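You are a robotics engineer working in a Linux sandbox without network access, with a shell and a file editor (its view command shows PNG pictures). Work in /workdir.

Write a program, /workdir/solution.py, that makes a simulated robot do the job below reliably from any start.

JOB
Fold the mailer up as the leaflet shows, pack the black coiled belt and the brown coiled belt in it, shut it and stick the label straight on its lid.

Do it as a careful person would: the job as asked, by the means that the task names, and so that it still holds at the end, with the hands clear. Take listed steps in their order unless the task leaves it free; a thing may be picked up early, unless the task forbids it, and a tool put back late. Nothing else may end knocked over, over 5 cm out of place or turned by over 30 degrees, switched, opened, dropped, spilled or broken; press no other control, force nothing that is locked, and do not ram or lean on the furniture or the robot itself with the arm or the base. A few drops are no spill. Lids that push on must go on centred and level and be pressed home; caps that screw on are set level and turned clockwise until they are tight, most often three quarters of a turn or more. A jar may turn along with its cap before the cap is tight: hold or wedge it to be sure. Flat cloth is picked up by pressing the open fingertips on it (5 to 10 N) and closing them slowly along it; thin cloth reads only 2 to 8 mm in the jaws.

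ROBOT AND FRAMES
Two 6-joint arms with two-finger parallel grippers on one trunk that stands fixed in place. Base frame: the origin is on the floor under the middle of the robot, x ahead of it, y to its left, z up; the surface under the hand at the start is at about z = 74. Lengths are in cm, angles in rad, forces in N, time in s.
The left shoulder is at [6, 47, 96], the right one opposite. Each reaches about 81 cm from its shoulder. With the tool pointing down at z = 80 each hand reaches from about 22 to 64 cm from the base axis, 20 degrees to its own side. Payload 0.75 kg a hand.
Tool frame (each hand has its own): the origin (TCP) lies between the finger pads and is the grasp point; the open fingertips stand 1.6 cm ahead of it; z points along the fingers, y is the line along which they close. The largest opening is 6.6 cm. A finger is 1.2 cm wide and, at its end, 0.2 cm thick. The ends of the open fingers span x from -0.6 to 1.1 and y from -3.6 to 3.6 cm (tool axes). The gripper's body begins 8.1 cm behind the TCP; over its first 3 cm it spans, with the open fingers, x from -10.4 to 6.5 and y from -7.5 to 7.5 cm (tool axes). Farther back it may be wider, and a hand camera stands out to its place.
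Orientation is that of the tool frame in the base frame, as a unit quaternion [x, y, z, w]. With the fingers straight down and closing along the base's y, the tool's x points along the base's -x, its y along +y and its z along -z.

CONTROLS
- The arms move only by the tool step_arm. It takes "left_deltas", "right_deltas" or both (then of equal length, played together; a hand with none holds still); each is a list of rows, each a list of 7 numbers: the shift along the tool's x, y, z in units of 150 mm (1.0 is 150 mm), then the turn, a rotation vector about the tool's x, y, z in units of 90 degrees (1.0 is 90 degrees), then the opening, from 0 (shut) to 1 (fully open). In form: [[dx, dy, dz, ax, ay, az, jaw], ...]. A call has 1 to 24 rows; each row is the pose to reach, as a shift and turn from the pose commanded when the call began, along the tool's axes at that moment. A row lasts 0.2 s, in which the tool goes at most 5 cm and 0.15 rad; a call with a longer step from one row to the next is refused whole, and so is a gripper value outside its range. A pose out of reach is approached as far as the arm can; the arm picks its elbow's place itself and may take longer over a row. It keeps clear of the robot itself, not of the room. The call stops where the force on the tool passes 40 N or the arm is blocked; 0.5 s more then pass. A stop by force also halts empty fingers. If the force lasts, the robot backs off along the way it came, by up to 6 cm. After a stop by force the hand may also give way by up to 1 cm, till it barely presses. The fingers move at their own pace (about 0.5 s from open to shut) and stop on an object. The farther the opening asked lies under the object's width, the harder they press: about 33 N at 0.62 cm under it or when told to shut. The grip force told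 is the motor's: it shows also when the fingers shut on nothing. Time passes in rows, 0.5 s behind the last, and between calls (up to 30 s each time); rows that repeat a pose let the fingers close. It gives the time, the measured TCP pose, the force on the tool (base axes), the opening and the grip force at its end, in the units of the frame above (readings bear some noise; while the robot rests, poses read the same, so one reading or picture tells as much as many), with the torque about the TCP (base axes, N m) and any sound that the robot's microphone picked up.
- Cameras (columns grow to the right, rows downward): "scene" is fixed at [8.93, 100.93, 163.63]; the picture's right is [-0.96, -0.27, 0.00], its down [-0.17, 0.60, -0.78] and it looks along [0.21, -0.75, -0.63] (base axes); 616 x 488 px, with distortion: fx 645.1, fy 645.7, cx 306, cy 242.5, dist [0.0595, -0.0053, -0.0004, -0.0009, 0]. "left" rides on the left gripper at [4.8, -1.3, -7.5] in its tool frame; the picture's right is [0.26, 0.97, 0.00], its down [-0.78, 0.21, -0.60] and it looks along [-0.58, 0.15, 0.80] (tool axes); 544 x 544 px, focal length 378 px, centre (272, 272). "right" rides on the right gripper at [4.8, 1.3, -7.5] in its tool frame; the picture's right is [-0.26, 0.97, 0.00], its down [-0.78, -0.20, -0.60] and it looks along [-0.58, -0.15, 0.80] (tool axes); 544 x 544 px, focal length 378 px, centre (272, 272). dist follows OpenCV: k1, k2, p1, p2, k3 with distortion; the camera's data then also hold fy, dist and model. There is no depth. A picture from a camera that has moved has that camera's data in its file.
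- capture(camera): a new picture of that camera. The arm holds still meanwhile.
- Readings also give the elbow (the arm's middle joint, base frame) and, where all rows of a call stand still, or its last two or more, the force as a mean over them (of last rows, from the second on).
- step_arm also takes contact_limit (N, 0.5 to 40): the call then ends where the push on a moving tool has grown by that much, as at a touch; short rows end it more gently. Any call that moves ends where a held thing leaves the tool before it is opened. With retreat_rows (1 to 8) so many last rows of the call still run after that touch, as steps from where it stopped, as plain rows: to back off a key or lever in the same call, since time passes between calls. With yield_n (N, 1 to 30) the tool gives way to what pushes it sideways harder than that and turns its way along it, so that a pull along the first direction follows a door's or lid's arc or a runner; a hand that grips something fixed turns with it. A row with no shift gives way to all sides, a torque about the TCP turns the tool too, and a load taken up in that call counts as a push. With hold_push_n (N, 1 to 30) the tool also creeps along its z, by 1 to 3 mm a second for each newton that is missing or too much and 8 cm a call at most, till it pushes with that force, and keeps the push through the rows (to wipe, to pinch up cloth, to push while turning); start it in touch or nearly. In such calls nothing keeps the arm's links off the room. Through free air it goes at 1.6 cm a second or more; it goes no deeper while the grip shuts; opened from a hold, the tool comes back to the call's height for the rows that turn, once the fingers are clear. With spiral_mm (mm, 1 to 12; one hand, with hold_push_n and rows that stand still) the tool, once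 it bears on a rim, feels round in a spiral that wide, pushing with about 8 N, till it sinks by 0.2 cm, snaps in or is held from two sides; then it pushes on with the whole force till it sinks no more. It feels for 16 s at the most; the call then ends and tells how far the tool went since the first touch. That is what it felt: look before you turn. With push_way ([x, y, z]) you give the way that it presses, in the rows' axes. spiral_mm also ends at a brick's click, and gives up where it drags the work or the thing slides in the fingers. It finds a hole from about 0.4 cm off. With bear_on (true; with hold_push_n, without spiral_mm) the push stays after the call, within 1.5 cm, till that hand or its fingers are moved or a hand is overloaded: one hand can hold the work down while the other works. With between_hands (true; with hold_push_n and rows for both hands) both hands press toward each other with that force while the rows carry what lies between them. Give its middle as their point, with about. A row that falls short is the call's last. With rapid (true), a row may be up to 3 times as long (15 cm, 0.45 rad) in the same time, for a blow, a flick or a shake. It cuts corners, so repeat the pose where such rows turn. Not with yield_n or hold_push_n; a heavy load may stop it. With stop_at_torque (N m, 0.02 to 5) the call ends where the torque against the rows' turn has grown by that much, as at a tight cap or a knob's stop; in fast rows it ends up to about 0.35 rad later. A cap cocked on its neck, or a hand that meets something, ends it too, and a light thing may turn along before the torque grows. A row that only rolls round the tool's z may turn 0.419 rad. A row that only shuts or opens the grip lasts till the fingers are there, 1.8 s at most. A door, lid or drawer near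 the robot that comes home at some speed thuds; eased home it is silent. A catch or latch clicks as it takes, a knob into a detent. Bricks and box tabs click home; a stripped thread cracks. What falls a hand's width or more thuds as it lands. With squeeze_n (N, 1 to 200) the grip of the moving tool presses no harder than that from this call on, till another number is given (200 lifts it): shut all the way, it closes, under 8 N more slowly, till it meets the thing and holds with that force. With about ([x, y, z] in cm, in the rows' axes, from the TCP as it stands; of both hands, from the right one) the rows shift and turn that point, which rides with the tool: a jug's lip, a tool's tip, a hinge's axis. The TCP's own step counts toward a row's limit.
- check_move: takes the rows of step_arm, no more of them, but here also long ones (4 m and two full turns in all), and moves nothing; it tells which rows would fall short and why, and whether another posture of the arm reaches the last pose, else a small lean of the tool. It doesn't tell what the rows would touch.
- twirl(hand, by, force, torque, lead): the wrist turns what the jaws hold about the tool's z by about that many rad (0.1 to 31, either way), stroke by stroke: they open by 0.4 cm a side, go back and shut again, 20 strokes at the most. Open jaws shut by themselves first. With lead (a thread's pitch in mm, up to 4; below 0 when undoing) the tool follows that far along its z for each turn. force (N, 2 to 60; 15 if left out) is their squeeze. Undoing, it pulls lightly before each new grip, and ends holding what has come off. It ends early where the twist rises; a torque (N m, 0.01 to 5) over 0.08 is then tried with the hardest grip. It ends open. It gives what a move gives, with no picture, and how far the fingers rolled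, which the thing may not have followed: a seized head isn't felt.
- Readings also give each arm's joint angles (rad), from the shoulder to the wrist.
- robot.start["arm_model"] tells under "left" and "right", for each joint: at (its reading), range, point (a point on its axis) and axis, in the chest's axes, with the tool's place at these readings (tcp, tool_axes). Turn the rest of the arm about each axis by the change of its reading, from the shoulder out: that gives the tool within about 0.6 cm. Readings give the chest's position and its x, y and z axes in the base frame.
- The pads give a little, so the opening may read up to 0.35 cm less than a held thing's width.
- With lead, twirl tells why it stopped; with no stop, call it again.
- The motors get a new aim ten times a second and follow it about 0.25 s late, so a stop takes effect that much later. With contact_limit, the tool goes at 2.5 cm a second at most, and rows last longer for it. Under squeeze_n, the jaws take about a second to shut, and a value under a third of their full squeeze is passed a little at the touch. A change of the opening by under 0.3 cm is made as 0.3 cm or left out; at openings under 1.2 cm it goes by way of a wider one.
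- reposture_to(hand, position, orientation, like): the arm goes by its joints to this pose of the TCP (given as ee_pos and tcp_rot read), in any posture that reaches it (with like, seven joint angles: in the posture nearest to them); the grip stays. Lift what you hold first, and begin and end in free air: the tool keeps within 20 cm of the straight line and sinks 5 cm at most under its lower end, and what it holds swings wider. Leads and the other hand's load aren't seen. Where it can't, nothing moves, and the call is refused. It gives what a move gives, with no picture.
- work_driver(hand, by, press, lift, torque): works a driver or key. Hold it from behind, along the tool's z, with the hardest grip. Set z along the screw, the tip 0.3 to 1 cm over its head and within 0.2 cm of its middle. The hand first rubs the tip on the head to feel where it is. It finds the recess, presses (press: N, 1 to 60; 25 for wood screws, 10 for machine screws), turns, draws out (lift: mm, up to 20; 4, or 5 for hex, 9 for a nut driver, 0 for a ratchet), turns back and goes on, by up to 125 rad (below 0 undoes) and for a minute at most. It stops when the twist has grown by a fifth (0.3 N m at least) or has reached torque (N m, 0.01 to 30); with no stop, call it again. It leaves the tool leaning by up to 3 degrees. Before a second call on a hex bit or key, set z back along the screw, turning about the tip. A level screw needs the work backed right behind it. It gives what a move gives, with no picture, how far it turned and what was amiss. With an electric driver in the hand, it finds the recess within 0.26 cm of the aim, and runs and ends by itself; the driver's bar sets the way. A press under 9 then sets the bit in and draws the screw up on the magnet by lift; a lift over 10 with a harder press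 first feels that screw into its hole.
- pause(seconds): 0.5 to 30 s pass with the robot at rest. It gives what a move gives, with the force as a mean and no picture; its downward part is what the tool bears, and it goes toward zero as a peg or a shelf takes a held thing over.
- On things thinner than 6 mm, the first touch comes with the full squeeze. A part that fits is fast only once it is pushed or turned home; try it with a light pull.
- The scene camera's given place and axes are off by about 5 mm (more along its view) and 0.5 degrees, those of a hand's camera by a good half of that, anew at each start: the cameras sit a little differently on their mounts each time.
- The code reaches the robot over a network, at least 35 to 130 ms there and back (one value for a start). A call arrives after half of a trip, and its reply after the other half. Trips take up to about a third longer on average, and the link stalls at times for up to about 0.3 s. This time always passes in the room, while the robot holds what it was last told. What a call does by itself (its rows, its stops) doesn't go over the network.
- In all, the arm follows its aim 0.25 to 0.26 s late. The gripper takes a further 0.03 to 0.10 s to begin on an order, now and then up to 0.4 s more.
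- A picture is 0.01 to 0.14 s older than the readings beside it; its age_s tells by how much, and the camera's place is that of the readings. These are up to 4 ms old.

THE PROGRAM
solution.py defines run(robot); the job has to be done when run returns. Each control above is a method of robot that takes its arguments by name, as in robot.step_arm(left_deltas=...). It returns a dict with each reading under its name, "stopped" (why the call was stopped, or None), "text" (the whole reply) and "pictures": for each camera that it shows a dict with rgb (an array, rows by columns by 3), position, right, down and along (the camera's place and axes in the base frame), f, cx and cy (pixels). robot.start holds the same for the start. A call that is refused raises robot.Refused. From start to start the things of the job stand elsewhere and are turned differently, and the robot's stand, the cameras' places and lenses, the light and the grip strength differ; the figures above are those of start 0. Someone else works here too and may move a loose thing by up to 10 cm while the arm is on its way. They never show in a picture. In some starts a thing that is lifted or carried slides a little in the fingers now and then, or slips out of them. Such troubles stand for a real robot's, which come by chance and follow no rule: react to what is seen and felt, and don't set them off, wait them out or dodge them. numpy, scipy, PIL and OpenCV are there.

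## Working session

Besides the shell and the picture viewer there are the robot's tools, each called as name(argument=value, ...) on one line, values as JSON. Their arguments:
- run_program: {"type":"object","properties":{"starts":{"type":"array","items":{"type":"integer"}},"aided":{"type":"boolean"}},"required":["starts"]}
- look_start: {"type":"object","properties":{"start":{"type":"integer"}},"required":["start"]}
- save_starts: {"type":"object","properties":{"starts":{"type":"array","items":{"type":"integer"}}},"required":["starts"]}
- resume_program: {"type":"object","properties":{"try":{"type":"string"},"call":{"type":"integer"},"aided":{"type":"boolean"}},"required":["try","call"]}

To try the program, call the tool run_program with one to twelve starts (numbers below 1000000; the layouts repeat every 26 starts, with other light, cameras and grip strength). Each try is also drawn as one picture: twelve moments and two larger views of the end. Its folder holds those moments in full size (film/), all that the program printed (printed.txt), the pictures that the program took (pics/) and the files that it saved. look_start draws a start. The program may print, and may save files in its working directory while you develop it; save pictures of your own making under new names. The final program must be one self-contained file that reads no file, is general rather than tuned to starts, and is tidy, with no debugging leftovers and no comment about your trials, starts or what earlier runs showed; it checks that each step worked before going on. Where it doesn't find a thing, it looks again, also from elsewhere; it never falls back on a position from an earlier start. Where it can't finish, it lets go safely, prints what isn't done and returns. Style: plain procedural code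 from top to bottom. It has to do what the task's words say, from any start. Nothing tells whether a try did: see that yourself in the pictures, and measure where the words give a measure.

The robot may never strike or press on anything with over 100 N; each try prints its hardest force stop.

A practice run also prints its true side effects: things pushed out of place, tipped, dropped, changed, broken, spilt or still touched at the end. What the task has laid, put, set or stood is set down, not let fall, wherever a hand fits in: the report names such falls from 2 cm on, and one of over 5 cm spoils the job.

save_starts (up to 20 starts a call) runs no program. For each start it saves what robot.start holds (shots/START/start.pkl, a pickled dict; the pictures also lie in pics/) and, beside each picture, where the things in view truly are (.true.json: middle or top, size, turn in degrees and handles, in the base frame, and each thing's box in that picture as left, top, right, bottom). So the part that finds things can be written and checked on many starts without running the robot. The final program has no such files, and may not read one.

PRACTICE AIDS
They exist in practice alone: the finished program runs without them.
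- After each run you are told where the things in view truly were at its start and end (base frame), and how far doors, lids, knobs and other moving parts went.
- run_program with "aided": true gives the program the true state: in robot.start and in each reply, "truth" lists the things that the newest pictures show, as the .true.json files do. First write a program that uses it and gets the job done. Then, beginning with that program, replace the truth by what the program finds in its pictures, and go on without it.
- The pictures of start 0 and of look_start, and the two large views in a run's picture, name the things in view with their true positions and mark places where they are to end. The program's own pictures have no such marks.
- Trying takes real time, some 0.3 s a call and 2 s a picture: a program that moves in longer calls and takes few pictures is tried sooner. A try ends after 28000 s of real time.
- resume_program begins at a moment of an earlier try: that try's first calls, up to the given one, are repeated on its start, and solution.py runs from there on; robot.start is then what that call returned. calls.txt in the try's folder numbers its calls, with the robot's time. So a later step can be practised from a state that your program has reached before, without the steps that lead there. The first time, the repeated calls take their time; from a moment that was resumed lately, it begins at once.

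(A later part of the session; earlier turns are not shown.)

```bash
cd /workdir; cat src/a_core.py src/b_vision.py
```

```text
"""Fold a roll-end mailer, pack two coiled belts in it, shut it and label it.

Lengths are in cm.  The box frame has its origin on the table under the middle of the
mailer's floor, X towards the lid, Y to the left and Z up.
"""
import copy
import re
from collections import namedtuple

import cv2
import numpy as np
from scipy.ndimage import distance_transform_edt, map_coordinates
from scipy.optimize import least_squares, minimize
from scipy.spatial import cKDTree
from scipy.spatial.transform import Rotation

HANDS = ('left', 'right')
SIDE = {'left': 1, 'right': -1}
OTHER = {'left': 'right', 'right': 'left'}
TABLE = 74.0
X, Y, Z = np.eye(3)
S = {}
# A hand's true place and axes, its opening, and the force that it is to exert (base frame).
Pose = namedtuple('Pose', 'p R jaw push', defaults=[np.zeros(3)])


class Trouble(Exception):
    """A step did not work out."""


# ---------------------------------------------------------------- geometry

def unit(v):
    v = np.asarray(v, float)
    return v / np.linalg.norm(v)


def rot(axis, a):
    c, s = np.cos(a), np.sin(a)
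    return np.array([[[1, 0, 0], [0, c, -s], [0, s, c]],
                     [[c, 0, s], [0, 1, 0], [-s, 0, c]],
                     [[c, -s, 0], [s, c, 0], [0, 0, 1]]][axis], float)


def turn(v):
    return cv2.Rodrigues(np.asarray(v, float))[0]


def turn_of(R):
    return Rotation.from_matrix(R).as_rotvec()


def frame(z, y):
    """Tool axes with the fingers along z that close as nearly along y as can be."""
    z = unit(z)
    y = unit(np.asarray(y, float) - z * np.dot(y, z))
    return np.column_stack([np.cross(y, z), y, z])


def wrap(a):
    return (a + np.pi) % (2 * np.pi) - np.pi


def sin(deg):
    return np.sin(np.radians(deg))


def cos(deg):
    return np.cos(np.radians(deg))


DOWN = frame([0, 0, -1], [0, 1, 0])

# ---------------------------------------------------------------- arm model

UPPER, FORE, WRIST, KINK = 30.594, 30.0, 19.97, 0.1974
STIFFNESS = 100 * np.array([95, 300, 300, 70, 80, 80.0])
GAP = 6.59
TIP_X, TIP_Z = 0.31, 1.65


def shoulder(h):
    return np.array([6.0, 47.0 * SIDE[h], 96.0])


def forward(h, q):
    """TCP and tool axes at these joint angles."""
    waist = rot(2, q[0])
    fore = waist @ rot(1, q[1] + q[2])
    R = fore @ rot(2, q[3]) @ rot(1, q[4]) @ rot(2, q[5])
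    upper = waist @ rot(1, q[1] + KINK)
    return shoulder(h) + UPPER * upper[:, 2] + FORE * fore[:, 2] + WRIST * R[:, 2], R


def inverse(h, p, R):
    """Joint angles (first axis) for a pose or an array of poses, elbow up and wrist bent forward."""
    x, y, z = np.moveaxis(p - WRIST * R[..., 2] - shoulder(h), -1, 0)
    d = np.clip(np.sqrt(x * x + y * y + z * z), 1, UPPER + FORE - 1e-3)
    q0 = np.arctan2(y, x)
    q1 = np.arctan2(np.hypot(x, y), z) - KINK - np.arccos((UPPER ** 2 + d * d - FORE ** 2) / (2 * UPPER * d))
    q2 = np.pi + KINK - np.arccos((UPPER ** 2 + FORE ** 2 - d * d) / (2 * UPPER * FORE))
    E = np.moveaxis(np.broadcast_to(R, (*x.shape, 3, 3)), (-2, -1), (0, 1))
    out, side = np.cos(q0) * E[0] + np.sin(q0) * E[1], np.cos(q0) * E[1] - np.sin(q0) * E[0]
    under, along = np.cos(q1 + q2) * out - np.sin(q1 + q2) * E[2], np.sin(q1 + q2) * out + np.cos(q1 + q2) * E[2]
    return np.array([q0, q1, q2, np.arctan2(side[2], under[2]), np.arccos(np.clip(along[2], -1, 1)),
                     np.arctan2(along[1], -along[0])])


def slack(h, p, R):
    """How far a pose lies inside what the arm does well; below 0 it lies outside."""
    q = inverse(h, p, R)
    reach = np.linalg.norm(p - WRIST * R[..., 2] - shoulder(h), axis=-1)
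    return np.min([(59.6 - reach) / 10, 1.15 - q[1], 2.95 - q[2], 2.6 - abs(q[3]), q[4] - 0.15, 2.1 - q[4],
                   2.95 - abs(q[5])], 0)


def joint_error(cal, q):
    """True joint angles minus their readings."""
    e = cal[:6].copy()
    e[1] += cal[12] * (np.sin(q[1] + KINK) - 0.7)
    e[2] += cal[13] * (np.sin(q[1] + q[2]) - 0.9)
    return e


def read_pose(h):
    r = S['reply']
    return np.array(r[h + '_ee_pos'], float), Rotation.from_quat(r[h + '_tcp_rot']).as_matrix()


def read_joints(h):
    return inverse(h, *read_pose(h))


def true_pose(h):
    """Where the hand really is, by the calibrated model."""
    if 'rehearsal' in S:
        return S[h]['goal'][:2]
    q = read_joints(h)
    return forward(h, q + joint_error(S[h]['cal'], q))


# ---------------------------------------------------------------- moving

def begin(robot):
    S.clear()
    S.update(robot=robot, reply=robot.start, fold=dict.fromkeys(PANELS, 0.0), white={}, belts={}, inside={},
             locked=set(), tries={}, laid=False, stuck=False, clicks=0, effort=0)
    for h in HANDS:
        S[h] = dict(cal=np.zeros(14), goal=Pose(None, None, 1.0), holds=None)
        resync(h)


def resync(h):
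    """At the start and after a stop the robot aims at where the hand is."""
    arm = S[h]
    arm.update(sent=read_pose(h), q=read_joints(h), way=np.zeros(6), goal=Pose(*true_pose(h), arm['goal'].jaw),
               adrift=False)


def anchor(h):
    """After a row that fell short the robot's aim is not known exactly: give it anew, as a whole pose."""
    if not S[h]['adrift']:
        return
    p, R = S[h]['sent']
    try:
        S['reply'] = S['robot'].reposture_to(hand=h, position=p.tolist(), like=S['reply'][h + '_joint angles'],
                                             orientation=Rotation.from_matrix(R).as_quat().tolist())
    except S['robot'].Refused:
        return
    S[h]['adrift'] = False
    for hand in HANDS if S['reply']['stopped'] else ():
        resync(hand)


def command_for(h, pose):
    """What to ask for so that the hand truly gets to a pose and pushes there, for all friction and sag."""
    arm = S[h]
    q = inverse(h, pose.p, pose.R)
    q = q - joint_error(arm['cal'], q - arm['cal'][:6])
    if np.any(pose.push):
        ends = [p + TIP_Z * R[:, 2] for p, R in (forward(h, q + d) for d in 1e-4 * np.eye(7, 6))]
        q = q + (np.array(ends[:6]) - ends[6]) @ pose.push / 1e-4 / STIFFNESS
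    arm['way'] = np.clip(arm['way'] + wrap(q - arm['q']) / 0.0015, -1, 1)
    arm['q'] = q
    load = np.sin(q[1] + KINK) + 0.6 * np.sin(q[1] + q[2])
    friction = np.array([2.7, 4.5 + 7 * load, 7.2, 2, 2.5, 2]) / 1000
    return forward(h, q + friction * arm['way'] - [0, (13 * load - 8.5) / 1000, 0, 0, 0, 0])


def between(a, b, t):
    return Pose(a.p + (b.p - a.p) * t, a.R @ turn(turn_of(a.R.T @ b.R) * t), a.jaw + (b.jaw - a.jaw) * t,
                a.push + (b.push - a.push) * t)


def rows_for(a, b, step):
    length, push = np.linalg.norm(b.p - a.p), np.linalg.norm(b.push - a.push)
    return max(1, int(np.ceil(max(length / step, length / 4.2 + push / 4, abs(b.jaw - a.jaw) / 0.5,
                                  np.linalg.norm(turn_of(a.R.T @ b.R)) / min(0.11, 0.1 * step)))))


def shortfall(text):
    return max(map(float, re.findall(r'short by ([\d.]+) cm', text)), default=0)


def send(paths, options):
    """Play lists of up to 24 poses, one a row.  Returns why they were cut short, if so, and the rows played."""
    commands, rows = {}, {}
    for h, path in paths.items():
        p0, R0 = S[h]['sent']
        commands[h] = [command_for(h, pose) for pose in path]
        rows[h + '_deltas'] = [[*(R0.T @ (p - p0) / 15), *(turn_of(R0.T @ R) / (np.pi / 2)),
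                                float(np.clip(pose.jaw, 0, 1))] for (p, R), pose in zip(commands[h], path)]
    reply = S['reply'] = S['robot'].step_arm(**rows, **options)
    S['clicks'] += 'click' in str(reply.get('heard'))
    short = {key.split()[0]: str(reply[key]) for key in reply if 'out of reach' in key}
    cut = reply['stopped'] or ' '.join(short.values())
    row = re.search(r'row (\d+)', cut)
    played = min(int(row.group(1)), len(path)) if row else len(path)
    for h in paths:
        S[h].update(sent=commands[h][played - 1], goal=paths[h][played - 1])
    for h in HANDS:
        if reply['stopped'] or shortfall(short.get(h, '')) > 1 and not np.any(S[h]['goal'].push):
            resync(h)
        S[h]['adrift'] |= h in short and not reply['stopped']
    return cut, played


def move(step=3.0, rest=0, options=None, tries=4, **ways):
    """Lead one hand or both through poses, by at most `step` cm a row, and stay for `rest` rows."""
    ways = {h: way if isinstance(way, list) else [way] for h, way in ways.items()}
    legs = max(len(way) for way in ways.values())
    ways = {h: [S[h]['goal']] + way + [way[-1]] * (legs - len(way)) for h, way in ways.items()}
    paths = {h: [] for h in ways}
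    for k in range(legs):
        n = max(rows_for(way[k], way[k + 1], step) for way in ways.values())
        for h, way in ways.items():
            paths[h] += [between(way[k], way[k + 1], (i + 1) / n) for i in range(n)]
    for h, path in paths.items():
        path += [path[-1]] * rest
    if 'rehearsal' in S:
        for h, path in paths.items():
            S['rehearsal'][h] += path
            S[h]['goal'] = path[-1]
        return
    for first in range(0, len(path), 24):
        idle = {h: S[h]['goal'] for h in HANDS if h not in paths and np.any(S[h]['goal'].push)}
        cut, played = send({h: path[first:first + 24] for h, path in paths.items()}, options or {})
        if cut:
            return go_on(cut, {h: path[first + played - 1:] for h, path in paths.items()}, idle, step, options, tries - 1)


def go_on(cut, paths, idle, step, options, tries):
    """A stop takes the push off a resting hand too: put it back, and carry on if the cause is harmless."""
    if not tries:
        raise Trouble(cut)
    stopped = S['reply']['stopped']
    overloaded = [h for h in idle if stopped and f'({h} hand)' in stopped and 'force' in stopped]
    if stopped and idle:
        move(tries=tries, **{h: goal._replace(push=goal.push * (0.8 if h in overloaded else 1)) for h, goal in idle.items()})
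    if shortfall(cut) > 1.5 or stopped and not overloaded and 'left the tool' not in stopped:
        raise Trouble(cut)
    if all(len(path) > 1 for path in paths.values()):
        move(step, 0, options, tries, **{h: path[1:] for h, path in paths.items()})


def wait(seconds):
    if 'rehearsal' not in S:
        S['reply'] = S['robot'].pause(seconds=seconds)


def gap(h):
    return S['reply'][h + '_finger_gap']


# ---------------------------------------------------------------- the box frame

def box_axes():
    return rot(2, S['box'][2])


def to_base(point):
    return np.array([*S['box'][:2], TABLE]) + box_axes() @ np.asarray(point, float)


def to_box(point):
    return (np.asarray(point, float) - [*S['box'][:2], TABLE]) @ box_axes()


def tip_in_tool(jaw, finger):
    return np.array([TIP_X, finger * jaw * GAP / 2, TIP_Z])


def mirror(h):
    return np.diag([1.0, SIDE[h], 1.0])


def at(h, point, R, jaw=0.0, finger=0, push=(0, 0, 0)):
    """The pose that puts a fingertip (0: the middle of both) at a point of the box frame.

    All is given as for the left hand, and is mirrored for the right one.
    """
    M = mirror(h)
    R = box_axes() @ M @ R @ M
    return Pose(to_base(M @ point) - R @ tip_in_tool(jaw, SIDE[h] * finger), R, jaw, box_axes() @ M @ push)


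def tip(h, finger=0):
    """Where a fingertip is now, in the terms of `at`."""
    p, R = true_pose(h)
    return mirror(h) @ to_box(p + R @ tip_in_tool(S[h]['goal'].jaw, SIDE[h] * finger))


def leaning(x, y, closing=90):
    """Tool axes of a hand whose wrist leans by so many degrees towards X and Y; it closes at an angle to X."""
    return frame([-np.tan(np.radians(x)), -np.tan(np.radians(y)), -1], [cos(closing), sin(closing), 0])


# ---------------------------------------------------------------- the mailer's panels

CARD = 0.28


def both_sides(half):
    return half + [(x, -y) for x, y in half[::-1]]


def panel_table():
    """For each panel: its parent, a point of its crease, the way it points when flat, and its outline."""
    ear = [(5.5, 8.48), (5.5, 12.7), (5.9, 13.05), (9.25, 13.05), (10.63, 10.7), (10.78, 8.48)]
    wing = [(11.25, 7.7), (11.65, 9.2), (12.25, 10.1), (13.0, 10.9), (14.1, 11.75), (15.4, 12.55), (18.4, 12.55),
            (20.05, 7.7)]
    tuck = [(20.97, 7.2), (24.2, 7.2), (25.0, 7.0), (25.6, 6.55), (26.0, 5.9), (26.1, 5.3)]
    table = {'floor': (None, 0, Z, both_sides([(-5.15, 8.82), (5.15, 8.82)])),
             'front': ('floor', 5.15, -X, both_sides([(-11.0, 1.05), (-11.0, 8.48), (-5.15, 8.48)])),
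             'back': ('floor', 5.15, X, both_sides([(5.15, 8.48), (11.06, 8.48)])),
             'lid': ('back', 11.06, X, both_sides([(11.06, 7.7), (20.97, 7.7)])),
             'tuck': ('lid', 20.97, X, both_sides(tuck))}
    for h, s in SIDE.items():
        for name, parent, crease, outline in (
                ('front ear', 'front', 8.48, [(-x, y) for x, y in ear]), ('back ear', 'back', 8.48, ear),
                ('wing', 'lid', 7.7, wing),
                ('outer', 'floor', 8.82, [(-5.25, 8.82), (-5.25, 14.73), (5.25, 14.73), (5.25, 8.82)]),
                ('top', h + ' outer', 14.73, [(-4.85, 14.73), (-4.85, 15.4), (4.85, 15.4), (4.85, 14.73)]),
                ('inner', h + ' top', 15.4, [(-4.85, 15.4), (-4.55, 20.8), (4.55, 20.8), (4.85, 15.4)])):
            table[h + ' ' + name] = (parent, crease, s * Y, [(x, s * y) for x, y in outline])
    return table


PANELS = panel_table()


def panel_pose(name, fold):
    """The turn and shift that take a panel from where it lay flat to where the creases' angles put it."""
    parent, crease, way, _ = PANELS[name]
    if parent is None:
        return np.eye(3), np.zeros(3)
    R, t = panel_pose(parent, fold)
    hinge, bend = crease * way + CARD / 2 * Z, turn(np.radians(fold.get(name, 0)) * np.cross(way, Z))
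    return R @ bend, R @ (hinge - bend @ hinge) + t


def folded(name, points, fold):
    R, t = panel_pose(name, fold)
    return np.asarray(points, float) @ R.T + t


# ---------------------------------------------------------------- cameras

MOUNT = np.array([4.82, -1.28, -7.48]), turn([-0.5436, -0.4184, 1.264])
FINGER_OUTLINES = (np.array([(100, 171.5), (149, 165), (154.8, 166.5), (152.5, 200), (128, 245)]),
                   np.array([(440, 254), (393.5, 225.5), (391, 225.3), (376.5, 253), (385, 303)]))
FINGER_SHADES = [np.int32([(0, 150), (178, 138), (178, 215), (70, 420), (90, 544), (0, 544)]),
                 np.int32([(544, 290), (395, 195), (352, 245), (372, 400), (430, 544), (544, 544)])]
HALF_OUTLINE = np.array([
    (-9.97, 0), (-10.1, 0.52), (-10.5, 0.92), (-11.0, 1.05), (-11.0, 8.48), (-10.78, 8.5), (-10.63, 10.7),
    (-9.25, 13.05), (-5.9, 13.05), (-5.5, 12.7), (-5.25, 12.7), (-5.25, 14.6), (-4.85, 14.6), (-4.55, 20.8),
    (-0.9, 20.8), (-0.75, 21.15), (0.75, 21.15), (0.9, 20.8), (4.55, 20.8), (4.85, 14.6), (5.25, 14.6),
    (5.25, 12.7), (5.5, 12.7), (5.9, 13.05), (9.25, 13.05), (10.63, 10.7), (10.78, 8.5), (11.25, 7.75),
    (11.65, 9.2), (12.25, 10.1), (13.0, 10.9), (14.1, 11.75), (15.4, 12.55), (18.4, 12.55), (20.05, 7.75),
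    (20.85, 7.75), (20.85, 7.2), (24.2, 7.2), (25.0, 7.0), (25.6, 6.55), (26.0, 5.9), (26.1, 5.3), (26.1, 0)])
OUTLINE = np.vstack([HALF_OUTLINE, (HALF_OUTLINE * [1, -1])[-2:0:-1]])


def mount(h, cal):
    """Place and axes of a hand's camera in its tool frame."""
    c, R = MOUNT
    if h == 'right':
        c, R = c * [1, -1, 1], np.diag([1, -1, 1]) @ R @ np.diag([-1, 1, 1])
    return c + cal[6:9], turn(cal[9:12]) @ R


def place_camera(view, cal):
    """Set a hand picture's camera from its joint readings and a calibration."""
    p, R = forward(view['name'], view['q'] + joint_error(cal, view['q']))
    c, axes = mount(view['name'], cal)
    view['place'], view['axes'] = p + R @ c, R @ axes


def white_of(rgb):
    """A camera's colour cast, from the bright and nearly grey parts of a picture."""
    pixels = rgb.reshape(-1, 3)[::7]
    grey = pixels.mean(1)
    tint = pixels[(grey > np.percentile(grey, 55)) & (pixels.max(1) < 250)]
    tint = tint / tint.mean(1, keepdims=True)
    warmth = tint[:, 0] - tint[:, 2]
    return np.median(tint[warmth < np.percentile(warmth, 10) + 0.1], 0)


def colours(rgb):
    """A picture with its grey image and a measure of how card-coloured it is."""
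    return dict(rgb=rgb, grey=rgb.mean(2), warm=rgb[..., 0] - rgb[..., 2])


def view_of(name, pic):
    """A picture, freed of its colour cast, with its camera."""
    rgb = cv2.GaussianBlur(pic['rgb'].astype(np.float32), (0, 0), 0.8)
    if name not in S['white']:
        S['white'][name] = white_of(rgb)
    return dict(colours(rgb / S['white'][name]), name=name, f=np.array([pic['f'], pic.get('fy', pic['f'])]),
                centre=np.array([pic['cx'], pic['cy']]) - 0.5, dist=pic.get('dist'), place=np.array(pic['position']),
                axes=np.column_stack([pic['right'], pic['down'], pic['along']]))


def look(name):
    view = view_of(name, S['robot'].capture(camera=name)['pictures'][name])
    view['q'], view['other hand'] = read_joints(name), Pose(*true_pose(OTHER[name]), gap(OTHER[name]) / GAP)
    place_camera(view, S[name]['cal'])
    return view


def project(view, points):
    Q = (points - view['place']) @ view['axes']
    xy = Q[..., :2] / np.maximum(Q[..., 2:], 1e-3)
    if view['dist'] is not None:
        k1, k2, p1, p2, k3 = view['dist']
        xy = np.clip(xy, -1.5, 1.5)
        x, y = xy[..., 0], xy[..., 1]
        r2 = x * x + y * y
        g = 1 + r2 * (k1 + r2 * (k2 + r2 * k3))
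        xy = np.stack([x * g + 2 * p1 * x * y + p2 * (r2 + 2 * x * x),
                       y * g + p1 * (r2 + 2 * y * y) + 2 * p2 * x * y], -1)
    return view['centre'] + view['f'] * xy


def sample(image, uv, order=1):
    return map_coordinates(image, [uv[..., 1], uv[..., 0]], order=order, mode='constant')


def sample_rgb(view, uv):
    return np.stack([sample(view['rgb'][..., c], uv) for c in range(3)], -1)


def placed(points, box):
    return np.asarray(points, float) @ rot(2, box[2]).T + [box[0], box[1], TABLE]


def along_outline(polygon, step, shortest):
    """Points along a clockwise polygon with their outward normals."""
    points, normals = [], []
    for a, b in zip(polygon, np.roll(polygon, -1, 0)):
        length = np.linalg.norm(b - a)
        if length >= shortest:
            d = (b - a) / length
            n = max(1, int((length - 0.3) / step))
            for t in (np.arange(n) + 0.5) / n:
                points.append([*(a + d * (0.15 + t * (length - 0.3))), CARD])
                normals.append([-d[1], d[0], 0])
    return np.array(points), np.array(normals)


RIM, RIM_OUT = along_outline(OUTLINE, 0.35, 0.9)


def find_edges(view, points, outward, reach):
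    """Near each model point, where the card's colour ends: usable ones, pixels, pixel normals."""
    u = project(view, points)
    t = project(view, points + 0.05 * np.cross([0, 0, 1], outward)) - u
    n = np.column_stack([t[:, 1], -t[:, 0]]) / (np.linalg.norm(t, axis=1, keepdims=True) + 1e-9)
    n *= np.sign(((project(view, points + 0.05 * outward) - u) * n).sum(1))[:, None]
    s = np.arange(-reach - 1.5, reach + 1.6, 0.5)
    profile = sample(view['warm'], u[:, None] + s[None, :, None] * n[:, None])
    drop, s = profile[:, :-6] - profile[:, 6:], s[3:-3]
    k = np.clip((drop * (1 - 0.3 * (s / reach) ** 2)).argmax(1), 1, len(s) - 2)
    a, b, c = (drop[np.arange(len(k)), k + d] for d in (-1, 0, 1))
    edge = u + (s[k] + 0.25 * np.clip((a - c) / np.minimum(a - 2 * b + c, -1e-6), -1, 1))[:, None] * n
    inside = sample(view['grey'], edge - 4 * n)
    good = ((b > 0.09 * inside) & (inside > 25) & (sample(view['grey'], edge + 9 * n) > 0.5 * inside)
            & ((points - view['place']) @ view['axes'][:, 2] > 3))
    return good, edge, n


def match_blank(view, box):
    """Match the flat blank's outline in one picture whose camera may be some degrees off."""
    view = dict(view)
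    points, outward = placed(RIM, box), RIM_OUT @ rot(2, box[2]).T
    share = view['warm'] / (view['grey'] + 20)
    card = (share > 0.17).astype(np.float32)
    bare = ((share < 0.12) & (view['grey'] > 50)).astype(np.float32)
    axes, best = view['axes'], (-1, None)
    for a in np.radians(np.arange(-8, 8.1)):
        for b in np.radians(np.arange(-8, 8.1)):
            view['axes'] = axes @ turn([a, b, 0])
            score = (sample(card, project(view, points - 0.6 * outward), 0)
                     * sample(bare, project(view, points + 0.6 * outward), 0)).sum()
            best = max(best, (score, view['axes']), key=lambda x: x[0])
    view['axes'] = best[1]
    for reach in (30, 22, 15, 10, 6, 4, 3):
        good, edge, n = find_edges(view, points, outward, reach)
        if good.sum() < 30:
            return None
        axes, place = view['axes'], view['place']

        def misfit(v):
            view['axes'], view['place'] = axes @ turn(v[:3]), place + v[3:]
            return np.r_[((project(view, points[good]) - edge[good]) * n[good]).sum(1), v[3:] * reach / 12]
        left = misfit(least_squares(misfit, np.zeros(6), loss='cauchy', f_scale=reach / 5).x)[:-3]
    close = np.flatnonzero(good)[abs(left) < 1.5]
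    if len(close) < 50 or len(close) < 0.7 * good.sum():
        return None
    return RIM[close], edge[close], n[close]


def fit_outline(views, rim, outward, origin, axes, ranges):
    """Move an outline within ranges (x, y, z and twist in its own axes) to where pictures are paler inside than outside.

    Returns the move, and how well the outline shows there, up to 1.
    """
    grid = np.stack(np.meshgrid(*[np.linspace(-r, r, 9) if r else [0] for r in ranges]), -1).reshape(-1, 4)
    best = np.zeros(4)
    for size in (1, 0.4, 0.15, 0.05):
        moves, margin = best + size * grid, max(0.13, size * ranges[0] / 5)
        turns = Rotation.from_rotvec(moves[:, 3:] * Z).as_matrix().transpose(0, 2, 1)
        sides = [((rim + side * margin * outward) @ turns + moves[:, None, :3]) @ axes.T + origin for side in (-1, 1)]
        contrasts = [np.subtract(*[np.log(sample(view['rgb'][..., 2], project(view, side)) + 15) for side in sides])
                     for view in views]
        shows = np.tanh(3 * np.array(contrasts)).mean((0, 2))
        best = moves[shows.argmax()]
    return best, shows.max()


def find_fingertips(h, views):
    """The pixels of the two open fingertips, from pictures with different backgrounds."""
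    grey = np.minimum(np.mean([v['grey'] for v in views], 0), 110)
    if h == 'right':
        grey = grey[:, ::-1]
    found = []
    for sign, outline in zip((1, -1), FINGER_OUTLINES):
        points, normals = [], []
        for a, b in zip(outline[:-1], outline[1:]):
            length = np.linalg.norm(b - a)
            if length > 10:
                d = (b - a) / length
                points += [a + d * t for t in np.linspace(3, length - 3, 12)]
                normals += [sign * np.array([d[1], -d[0]])] * 12
        shift = np.zeros(2)
        for span in (np.arange(-40, 41.0), np.arange(-1, 1.01, 0.1)):
            shifts = shift + np.stack(np.meshgrid(span, span), -1).reshape(-1, 2)
            uv, n = shifts[:, None] + np.array(points), 1.2 * np.array(normals)
            contrast = (sample(grey, uv + n) - sample(grey, uv - n)).reshape(len(shifts), 3, -1).mean(2)
            shift = shifts[np.sqrt(np.maximum(contrast, 0)).sum(1).argmax()]
        found.append(outline[2:4].mean(0) + shift)
    if h == 'right':
        found = [[grey.shape[1] - 1 - u, v] for u, v in found[::-1]]
    return np.array(found)


def fit_arms(views):
    """Joint offsets and camera mounts of both arms, and the blank's place, from its outline."""
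    tips = {h: find_fingertips(h, [v for v in views if v['name'] == h]) for h in HANDS}
    views = [v for v in views if v['match'] is not None]
    spread = np.r_[[0.03] * 6, [0.3] * 3, [0.006] * 3, [0.008] * 2]
    scale = np.r_[spread, spread, 2, 2, 0.1]
    start = np.r_[np.zeros(28), S['box']]
    start[[13, 27]] = 0.01

    def misfit(v):
        cal = {'left': v[:14], 'right': v[14:28]}
        parts = [(v - start) / scale]
        for view in views:
            place_camera(view, cal[view['name']])
            points, edge, n = view['match']
            parts.append(((project(view, placed(points, v[28:])) - edge) * n).sum(1) / 3)
        for h in HANDS:
            place, axes = mount(h, cal[h])
            ends = np.array([[TIP_X, -3.28, TIP_Z], [TIP_X, 3.28, TIP_Z]])
            parts.append((project({**views[0], 'place': place, 'axes': axes}, ends) - tips[h]).ravel() / 0.7)
        return np.concatenate(parts)
    fit = least_squares(misfit, start, x_scale=scale, loss='soft_l1')
    S['left']['cal'], S['right']['cal'], S['box'] = fit.x[:14], fit.x[14:28], fit.x[28:]
    return 3 * np.median(abs(misfit(fit.x)[31:]))
```

```bash
cd /workdir; cat src/c_setup.py src/d_room.py
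```

```text
# ---------------------------------------------------------------- what stands on the table

MAP_STEP = 0.5
MAP = np.stack([*np.meshgrid(np.arange(5, 90, MAP_STEP), np.arange(-60, 75, MAP_STEP), indexing='ij'),
                np.full((170, 270), TABLE)], -1)
BELT_RADIUS, BELT_HEIGHT, FEEDER_HEIGHT = 2.6, 1.8, 7.5
LABEL = np.array(both_sides([(-4, 3), (4, 3)]))
FEEDER = np.array(both_sides([(-1.65, 6), (10.15, 6)]))


def steepness(view, points):
    """How steeply a camera looks down on points: 1 is straight down, 0 is out of the picture or behind a finger."""
    free, rays = np.ones(view['grey'].shape, np.uint8), points - view['place']
    if view['name'] in HANDS:
        free = cv2.fillPoly(free, FINGER_SHADES, 0)[:, ::SIDE[view['name']]]
    seen = sample(free, project(view, points), 0) * (rays @ view['axes'][:, 2] > 1)
    return -rays[..., 2] / np.linalg.norm(rays, axis=-1) * seen


def top_view(views, height):
    """The table from above, pieced together from the steepest views; true for things of this height."""
    points = MAP + height * Z
    steepest, rgb = np.zeros(MAP.shape[:2]), np.zeros(MAP.shape, np.float32)
    for view in views:
        steep = steepness(view, points)
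        take = steep > steepest
        rgb[take] = sample_rgb(view, project(view, points[take])) / np.percentile(view['grey'], 90)
        steepest = np.maximum(steepest, steep)
    return rgb


def card_and_table(rgb):
    """Masks of what is card-coloured and of what is as pale as the table, which counts as 1."""
    grey = rgb.mean(-1)
    share = (rgb[..., 0] - rgb[..., 2]) / (grey + 0.1)
    return (share > 0.2) & (share < 0.8) & (grey > 0.16), (abs(share) < 0.1) & (grey > 0.45)


def painted(polygon, pose):
    """The cells of the map that a polygon covers."""
    cells = (polygon @ rot(2, pose[2])[:2, :2].T + pose[:2] - MAP[0, 0, :2]) / MAP_STEP
    return cv2.fillPoly(np.zeros(MAP.shape[:2], np.uint8), [np.int32(cells[:, ::-1] + 0.5)], 1)


def widened(mask, by):
    return distance_transform_edt(mask == 0) * MAP_STEP <= by


def drawn(polygon):
    return painted(polygon, np.r_[MAP[60, 60, :2], 0]) > 0


def locate(parts):
    """How well and where some `drawn` shapes together best cover the evidence (0 to 1) that goes with each."""
    best = (-1, None)
    for yaw in range(-180, 180, 3):
        score = 1
        for shape, evidence in parts:
            turned = cv2.warpAffine(np.float32(shape[:121, :121] / shape.sum()),
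                                    cv2.getRotationMatrix2D((60, 60), yaw, 1), (121, 121))
            score = score * cv2.matchTemplate(np.pad(np.float32(evidence), 60), turned, cv2.TM_CCORR)
        i, j = np.unravel_index(score.argmax(), score.shape)
        best = max(best, (score[i, j], np.r_[MAP[i, j, :2], np.radians(yaw)]), key=lambda x: x[0])
    return best


def find_blank(views):
    """The rough place of the flat blank, or None."""
    card, table = np.sum([card_and_table(top_view([view], 0)) for view in views], 0)
    share, blank = (card + 0.15) / (card + table + 0.3), drawn(OUTLINE)
    score, box = locate([(blank, share), (widened(blank, 3) & ~blank, 1 - share)])
    return box if score > 0.42 else None


def find_label(views):
    """The rough place of the printed label on its dark feeder, X pointing into the feeder, or None."""
    grey = top_view(views, FEEDER_HEIGHT).mean(2)
    pale, label, feeder = np.clip(grey * 4 - 1.7, 0, 1), drawn(LABEL), drawn(FEEDER)
    ink = cv2.dilate(np.uint8(cv2.morphologyEx(grey, cv2.MORPH_BLACKHAT, np.ones((4, 4))) > 0.12), np.ones((3, 3)))
    score, label = locate([(label, pale), (drawn(0.7 * LABEL), ink), (feeder & ~label, (1 - pale) * (grey > 0)),
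                           (widened(feeder, 9) & ~widened(feeder, 5), grey > 0.4)])
    return label if score > 0.25 else None


def colour_of(place, views):
    """The colour of a belt that lies at a place, or None if it is no belt's."""
    ring = np.array([[place[0] + 1.8 * cos(a), place[1] + 1.8 * sin(a), TABLE + BELT_HEIGHT] for a in range(0, 360, 15)])
    arcs = [sample_rgb(view, project(view, ring[steepness(view, ring) > 0.6])) for view in views]
    seen = [np.median(arc, 0) for arc in arcs if len(arc) > 11]
    if not seen:
        return None
    red, green, blue = np.exp(np.mean(np.log(np.array(seen) + 1), 0))
    if red < 1.12 * green:
        return 'black'
    if red > 1.45 * green + 2 * (green - blue):
        return 'red'
    return 'brown' if red - green > 1.4 * (green - blue) else None


def find_belts(views):
    """The rough places of the belts, by colour: dark rings with something paler all round."""
    green = top_view(views, BELT_HEIGHT)[..., 1]
    x, y = np.mgrid[-9:10, -9:10] * MAP_STEP
    radius, contrasts = np.hypot(x, y), []
    for a in range(0, 360, 45):
        sector = x * cos(a) + y * sin(a) > cos(25) * radius
        inner, outer = (cv2.filter2D(green, -1, np.float32(mask / mask.sum())) for mask in
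                        (sector & (abs(radius - 1.7) < 0.6), sector & (abs(radius - 3.7) < 0.6)))
        contrasts.append((outer - inner) / (outer + 0.1) * (inner > 0.02))
    open_table = cv2.blur(np.float32(green > 0.45), (31, 31))
    score, belts = np.sort(contrasts, 0)[:4].mean(0) * np.minimum(1, 1.4 * open_table) ** 2, {}
    score[(MAP[..., :2] @ S['edge'][0] < S['edge'][1] + 2) | (np.linalg.norm(MAP[..., :2], axis=2) > 85)] = 0
    score[painted(np.array(PANELS['floor'][3]), S['box']) > 0] = 0
    while score.max() > 0.3:
        place = MAP[np.unravel_index(score.argmax(), score.shape)][:2].copy()
        belts.setdefault(colour_of(place, views), place)
        score[np.linalg.norm(MAP[..., :2] - place, axis=2) < 2 * BELT_RADIUS] = 0
    belts.pop(None, None)
    return belts


def find_table_edge(rgb):
    """The table's near edge, as its inward normal and its distance from the robot."""
    card, table = card_and_table(rgb)
    near = (np.linalg.norm(MAP[..., :2] - [30, 0], axis=2) < 50) & (rgb.sum(2) > 0) & ~card
    cells, votes, lines = MAP[near][:, :2], np.where(table[near], 1, -1), []
    for angle in range(-80, 81):
        normal = np.array([cos(angle), sin(angle)])
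        strips, depths = np.histogram(cells @ normal, np.arange(0, 45, MAP_STEP), weights=votes)
        steps = np.convolve(strips, [1] * 8 + [-1] * 8, 'valid')
        lines.append((steps.max(), normal, depths[steps.argmax() + 8]))
    return max(lines, key=lambda line: line[0])[1:]


def find_leaflet(rgb):
    """The heights of the leaning leaflet over the map.  It shows by its pictures, which are card-coloured too."""
    normal, edge = S['edge']
    others = painted(OUTLINE, S['box'])
    for belt in S['belts'].values():
        others[np.linalg.norm(MAP[..., :2] - belt, axis=2) < BELT_RADIUS] = 1
    prints = card_and_table(rgb)[0] & ~widened(others, 3) & (MAP[..., :2] @ normal > edge + 25)
    prints = cv2.morphologyEx(prints.astype(np.uint8), cv2.MORPH_OPEN, np.ones((4, 4)))
    count, groups = cv2.connectedComponents(widened(prints, 6).astype(np.uint8))
    if count < 2:
        return np.zeros(prints.shape)
    cells = MAP[(groups == np.bincount(groups[prints > 0]).argmax()) & (prints > 0)][:, :2]
    hull = cv2.convexHull(np.float32(np.vstack([cells, cells + 30 * normal])))[:, 0]
    return 0.9 * MAP_STEP * distance_transform_edt(widened(painted(hull, np.zeros(3)), 5.5))


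def survey(views):
    """Find the table's edge, the leaflet, the feeder and the belts.  True if all that is needed was seen."""
    flat = top_view(views, 0)
    S['edge'], S['label'] = find_table_edge(flat), find_label(views)
    S['belts'] = find_belts(views)
    S['leaflet'] = find_leaflet(flat)
    return S['label'] is not None and 'black' in S['belts'] and 'brown' in S['belts']


# ---------------------------------------------------------------- getting ready

def park_pose(h):
    return Pose(np.array([27.0, 36.0 * SIDE[h], 101.0]), DOWN, 1.0)


def viewing_pose(target, distance, lean, roll):
    """A pose whose camera looks at a point, the fingers leaning by (x, y) and rolled."""
    R = frame([lean[0], lean[1], -1], [-sin(roll), cos(roll), 0])
    return Pose(target - R @ (np.array([4.8, 0, -7.5]) + distance * unit([-0.42, 0, 0.9])), R, 1.0)


def overview(attempt):
    """Pictures of the whole table from high above, from other places at each attempt."""
    views, (ahead, aside) = [], [(0, 0), (5, 5), (-4, 8), (4, -4)][attempt]
    for h, s in SIDE.items():
        for x, y, lean in ((38, 4, (-0.2, -0.45)), (58, 18, (0.05, -0.3)), (42, 38, (-0.25, 0))):
            target = np.array([x + ahead, s * (y + aside), TABLE])
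            move(step=4, **{h: viewing_pose(target, 44, (lean[0], s * lean[1]), 0)})
            views.append(look(h))
        move(step=4, **{h: park_pose(h)})
    return views


def calibration_poses(h):
    """Some well spread poses from which the hand sees much of the blank's outline."""
    rng = np.random.default_rng(S['effort'])
    poses = []
    for _ in range(8000):
        target = to_base([rng.uniform(-3, 16), rng.uniform(-11, 11), 0])
        pose = viewing_pose(target, rng.uniform(20, 32), rng.uniform(-0.7, 0.7, 2), rng.uniform(-100, 100))
        p, R = pose[:2]
        if (86 < p[2] < 98 and 27 < p[0] < 50 and (p - 20 * R[:, 2])[0] > 26 and slack(h, p, R) > 0.15
                and abs(inverse(h, p, R)[3]) < 1.3):
            poses.append(pose)
    if len(poses) < 20:
        raise Trouble('the mailer lies out of reach')
    joints = np.array([inverse(h, pose.p, pose.R) for pose in poses[:250]]) * [2, 2, 1.5, 1, 1, 0.6]
    chosen = [int(np.argmin(np.linalg.norm(joints - joints.mean(0), axis=1)))]
    while len(chosen) < 7:
        chosen.append(int(np.argmax(np.linalg.norm(joints[:, None] - joints[chosen], axis=2).min(1))))
    return [poses[i] for i in sorted(chosen, key=lambda i: joints[i, 5])]


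def balance(h, views):
    """Take a hand camera's colour cast from the table round the blank's far part."""
    ring = placed((RIM + 3 * RIM_OUT)[RIM[:, 0] > -5], S['box'])
    pixels = np.vstack([sample_rgb(view, project(view, ring[steepness(view, ring) > 0])) for view in views])
    pixels = pixels[pixels.mean(1) > np.median(pixels.mean(1))]
    cast = np.median(pixels / pixels.mean(1, keepdims=True), 0)
    S['white'][h] = S['white'][h] * cast
    for view in views:
        view.update(colours(view['rgb'] / cast))


def calibrate():
    """Learn how each hand and its camera really sit, from pictures of the blank, which are returned."""
    views = []
    for h in HANDS:
        for pose in calibration_poses(h):
            move(step=4, **{h: pose})
            views.append(look(h))
        move(step=4, **{h: park_pose(h)})
        balance(h, [view for view in views if view['name'] == h])
    for view in views:
        view['match'] = match_blank(view, S['box'])
    if any(sum(v['name'] == h and v['match'] is not None for v in views) < 4 for h in HANDS):
        raise Trouble('too little of the blank is seen')
    misfit = fit_arms(views)
    note('calibrated', misfit)
    for h in HANDS:
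        S[h]['goal'] = Pose(*forward(h, S[h]['q'] + joint_error(S[h]['cal'], S[h]['q'])), 1.0)
    if misfit > 1.5:
        raise Trouble('the pictures of the blank do not agree')
    for view in views:
        place_camera(view, S[view['name']]['cal'])
    return views


# ---------------------------------------------------------------- keeping clear

def shell(near, far):
    """Points on a block between two rectangles (x from, x to, y from, y to, z)."""
    points, layers = [], np.linspace(near, far, int(abs(near[4] - far[4])) + 2)
    for x0, x1, y0, y1, z in layers:
        x, y = np.meshgrid(np.linspace(x0, x1, int(x1 - x0) + 2), np.linspace(y0, y1, int(y1 - y0) + 2))
        outer = np.isin(x, (x0, x1)) | np.isin(y, (y0, y1)) | (z == near[4])
        points += [(a, b, z) for a, b in zip(x[outer], y[outer])]
    return np.array(points)


def panel_points(outline):
    outline = np.float32(outline)
    grid = np.meshgrid(*[np.linspace(a, b, int((b - a) / 0.5) + 2) for a, b in zip(outline.min(0), outline.max(0))])
    return np.array([(x, y, CARD / 2) for x, y in np.reshape(grid, (2, -1)).T
                     if cv2.pointPolygonTest(outline, (float(x), float(y)), True) > -0.05])


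FINGER = np.vstack([shell((-0.17, 0.79, 0, 0.2, 1.65), (-0.6, 1.1, 0, 0.35, 0.6)),
                    shell((-0.6, 1.1, 0, 0.35, 0.6), (-2.8, 2.8, 0, 2.6, -5)),
                    shell((-2.8, 2.8, 0, 2.6, -5), (-2.8, 2.8, 0, 2.6, -7.4))])
HAND_BODY = np.vstack([shell((-2.6, 2.6, -7.6, 7.6, -7.4), (-2.6, 2.6, -7.6, 7.6, -10.3)),
                       shell((2.6, 6.5, -3, 3, -7), (2.6, 6.5, -3, 3, -9.5)),
                       shell((-11, -2.6, -2.2, 2.2, -9.5), (-11, -2.6, -2.2, 2.2, -13.5)),
                       shell((-3.2, 3.2, -3.2, 3.2, -10.3), (-3.2, 3.2, -3.2, 3.2, -23))[::2]])
PANEL_POINTS = {name: panel_points(panel[3]) for name, panel in PANELS.items()}


def hand_points(pose):
    finger = FINGER + pose.jaw * GAP / 2 * Y
    return np.vstack([finger, finger * [1, -1, 1], HAND_BODY]) @ pose.R.T + pose.p


def stacked(poses):
    return np.array([pose.p for pose in poses]), np.array([pose.R for pose in poses])


def mailer_points():
    return placed(np.vstack([folded(name, points, S['fold']) for name, points in PANEL_POINTS.items()]), S['box'])


def map_room(without=()):
    """Note for each place over the map how far it is from the leaflet, the feeder and the belts."""
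    heights = S['leaflet'].copy()
    heights[(painted(FEEDER, S['label']) | painted(LABEL, S['label'])) > 0] = FEEDER_HEIGHT
    for colour, belt in S['belts'].items():
        if colour not in without and colour not in S['inside']:
            heights[np.linalg.norm(MAP[..., :2] - belt, axis=2) < BELT_RADIUS + 0.3] = BELT_HEIGHT
    free = np.arange(0, 26, MAP_STEP) >= np.minimum(heights, 18)[..., None]
    S['room'] = np.float32(distance_transform_edt(free) - distance_transform_edt(~free) + 0.5 - free) * MAP_STEP


def room_gap(points):
    cells = np.clip(np.int32((points - MAP[0, 0]) / MAP_STEP + 0.5), 0, np.array(S['room'].shape) - 1)
    return S['room'][cells[..., 0], cells[..., 1], cells[..., 2]]


def trunk_gap(points):
    return np.maximum(points[..., 0] - 16.2, points[..., 2] - 87.5)


def hand_gap(points):
    return np.minimum(room_gap(points), trunk_gap(points))


def edge_gap(points):
    """How far in from the table's edge points lie."""
    return points[..., :2] @ S['edge'][0] - S['edge'][1]


def lack(have, need):
    return np.maximum(need - have, 0) ** 2


def cramp(gaps, need):
    """The cost of gaps that are narrower than is comfortable."""
    return lack(gaps, need) + 20 * lack(gaps, 0.8)


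def strain(h, p, R):
    """The cost of poses near or beyond the arm's limits."""
    spare = slack(h, p, R)
    return 50 * lack(spare, 0.2) + 1000 * lack(spare, 0.05)


def crowding(h):
    """A function that tells for poses of a hand how badly they crowd anything or strain the arm."""
    near = cKDTree(np.vstack([mailer_points(), hand_points(S[OTHER[h]]['goal'])]))

    def measure(poses):
        points = np.array([hand_points(pose) for pose in poses])
        gaps = np.min([near.query(points, distance_upper_bound=2.5)[0], hand_gap(points), points[..., 2] - TABLE], 0)
        return cramp(gaps.min(1), 2.5) + strain(h, *stacked(poses))
    return measure


def leg(h, a, b):
    """Poses on a straight line from a to b, with the wrist turning the way that its joints allow."""
    q0, q1 = inverse(h, a.p, a.R), inverse(h, b.p, b.R)
    n = int(max(np.linalg.norm(b.p - a.p) / 2, abs(q1 - q0).max() / 0.2)) + 1
    return [between(a, b, t)._replace(R=forward(h, q0 + (q1 - q0) * t)[1]) for t in np.arange(1, n) / n] + [b]


def travel(h, pose):
    """Go to a pose through free air, by the clearest of some ways."""
    if 'rehearsal' in S:
        S[h]['goal'] = pose
        return S['rehearsal'][h].append(pose)
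    anchor(h)
    first, measure, out = S[h]['goal']._replace(push=np.zeros(3)), crowding(h), SIDE[h] * box_axes()[:, 1]

    def cost(a, b):
        return measure(leg(h, a, b)).sum() + 0.05 * np.linalg.norm(b.p - a.p)

    def stand_offs(end):
        back, front = -end.R[:, 2], -box_axes()[:, 0]
        return [end._replace(p=end.p + by) for by in (0, 6 * Z, 7 * back, 13 * Z, 4 * back + 9 * out + 4 * Z,
                                                      6 * back + 13 * out + 10 * Z, 5 * back + 5 * front + 12 * Z)]
    starts, ends = [(cost(first, a), a) for a in stand_offs(first)], [(cost(b, pose), b) for b in stand_offs(pose)]
    best = (np.inf, None, None)
    for least, a, b in sorted([(c + d, a, b) for c, a in starts for d, b in ends], key=lambda way: way[0]):
        if least + 0.05 * np.linalg.norm(b.p - a.p) < best[0] - 0.2:
            best = min(best, (least + cost(a, b), a, b), key=lambda way: way[0])
    _, a, b = best
    move(step=4, **{h: [way for way in (a, *leg(h, a, b)[1:-1:2], b, pose) if way is not first]})
    anchor(h)


def park(h):
    if 'room' not in S:
        move(step=4, **{h: park_pose(h)})
    elif 'rehearsal' not in S:
        travel(h, park_pose(h)._replace(jaw=float(S[h]['holds'] != 'label')))


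# ---------------------------------------------------------------- finding room for a step

def rehearse(steps, sliding=False):
    """Think steps through: the poses that each hand would take and the points that the mailer would cover."""
    before = dict(S)
    S.update({key: copy.copy(S[key]) for key in ('fold', 'belts', 'locked', 'tries', *HANDS)},
             rehearsal=dict(left=[], right=[], card=[], sliding=sliding))
    try:
        for step, *args in steps:
            step(*args)
        S['rehearsal']['card'].append(mailer_points())
        return S['rehearsal']
    finally:
        S.clear()
        S.update(before)


def undersides(clouds):
    """Of many points, the lowest over each square cm."""
    points = np.vstack(clouds)
    points = points[np.argsort(points[:, 2])]
    return points[np.unique(np.round(points[:, :2]) @ [1000, 1], return_index=True)[1]]


def carried(points, boxes):
    """Where points get to that ride with the mailer to each of several places."""
    turns = Rotation.from_rotvec(boxes[:, 2:] * Z).as_matrix()
    return to_box(points) @ turns.transpose(0, 2, 1) + np.c_[boxes[:, :2], np.full(len(boxes), TABLE)][:, None]


def strain_at(h, poses, boxes):
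    """The worst strain of poses that ride with the mailer, for each of several places."""
    (p, R), turns = stacked(poses), Rotation.from_rotvec((boxes[:, 2:] - S['box'][2]) * Z).as_matrix()
    return strain(h, carried(p, boxes), turns[:, None] @ R).max(1)


def place_cost(steps):
    """A function that tells for places of the mailer how cramped and strained some steps would be there."""
    need = rehearse(steps)
    poses = {h: need[h][::1 + len(need[h]) // 80] + need[h][-1:] + [S[h]['goal']] * (S[h]['holds'] == 'pinch')
             for h in HANDS}
    hands = undersides([hand_points(pose) for h in HANDS for pose in poses[h]])
    card = undersides([mailer_points(), *need['card']])[::2]
    feet = np.vstack([hands[hands[:, 2] < TABLE + 0.7], placed([(x, y, 0) for x, y in PANELS['floor'][3]], S['box'])])
    return lambda boxes: (cramp(hand_gap(carried(hands, boxes)).min(1), 2) + cramp(room_gap(carried(card, boxes)).min(1), 1.7)
                          + cramp(edge_gap(carried(feet, boxes)).min(1), 2.5)
                          + sum(strain_at(h, poses[h], boxes) for h in HANDS if poses[h]))


def best_place(steps, later=()):
    """The cost and the place of the mailer at which some steps go best; later ones count for a little."""
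    here, now = S['box'], place_cost(steps)
    if now(here[None])[0] < 0.9:
        return 0, here
    ahead = place_cost([*steps, *later]) if later else now
    load = undersides([mailer_points(), *(hand_points(S[h]['goal']) for h in HANDS if S[h]['holds'] == 'pinch')])[::2]
    room = min(1.0, room_gap(load).min())

    def cost(boxes):
        sweep = np.min([room_gap(carried(load, here + t * (boxes - here))).min(1) for t in (0.2, 0.4, 0.6, 0.8)], 0)
        return (now(boxes) + 0.5 * np.log1p(ahead(boxes)) + 40 * lack(sweep, room)
                + 0.005 * np.linalg.norm((boxes - here) * [1, 1, 15], axis=1))
    grid, best = np.mgrid[-7:8, -7:8, -4:5].reshape(3, -1).T * [1, 1, 0.07], here
    for boxes in (3 * grid, grid[abs(grid[:, :2]).max(1) < 5]):
        best = best + boxes[cost(best + boxes).argmin()]
    stay, go = now(np.array([here, best]))
    return (go, best) if go < 0.8 * stay - 0.3 else (stay, here)


def watch(h, target, way, distance):
    """Take a picture of a point from about this direction."""
    rng, now = np.random.default_rng(0), inverse(h, *S[h]['goal'][:2])
    poses = [viewing_pose(target, distance, rng.normal(-way[:2] / way[2], 0.45), rng.uniform(-150, 150))
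             for _ in range(400)]
    p, R = stacked(poses)
    costs = (12 * np.linalg.norm(R @ unit([0.42, 0, -0.9]) - unit(way), axis=1) + 500 * lack(slack(h, p, R), 0.25)
             + 0.5 * np.linalg.norm(inverse(h, p, R).T - now, axis=1) + 2 * lack(1.3, abs(inverse(h, p, R)[3]))
             + 0.3 * lack((p + R @ MOUNT[0])[:, 0], 19))
    few = np.argsort(costs)[:25]
    travel(h, poses[few[np.argmin(costs[few] + 2 * crowding(h)([poses[i] for i in few]))]])
    return look(h)
```

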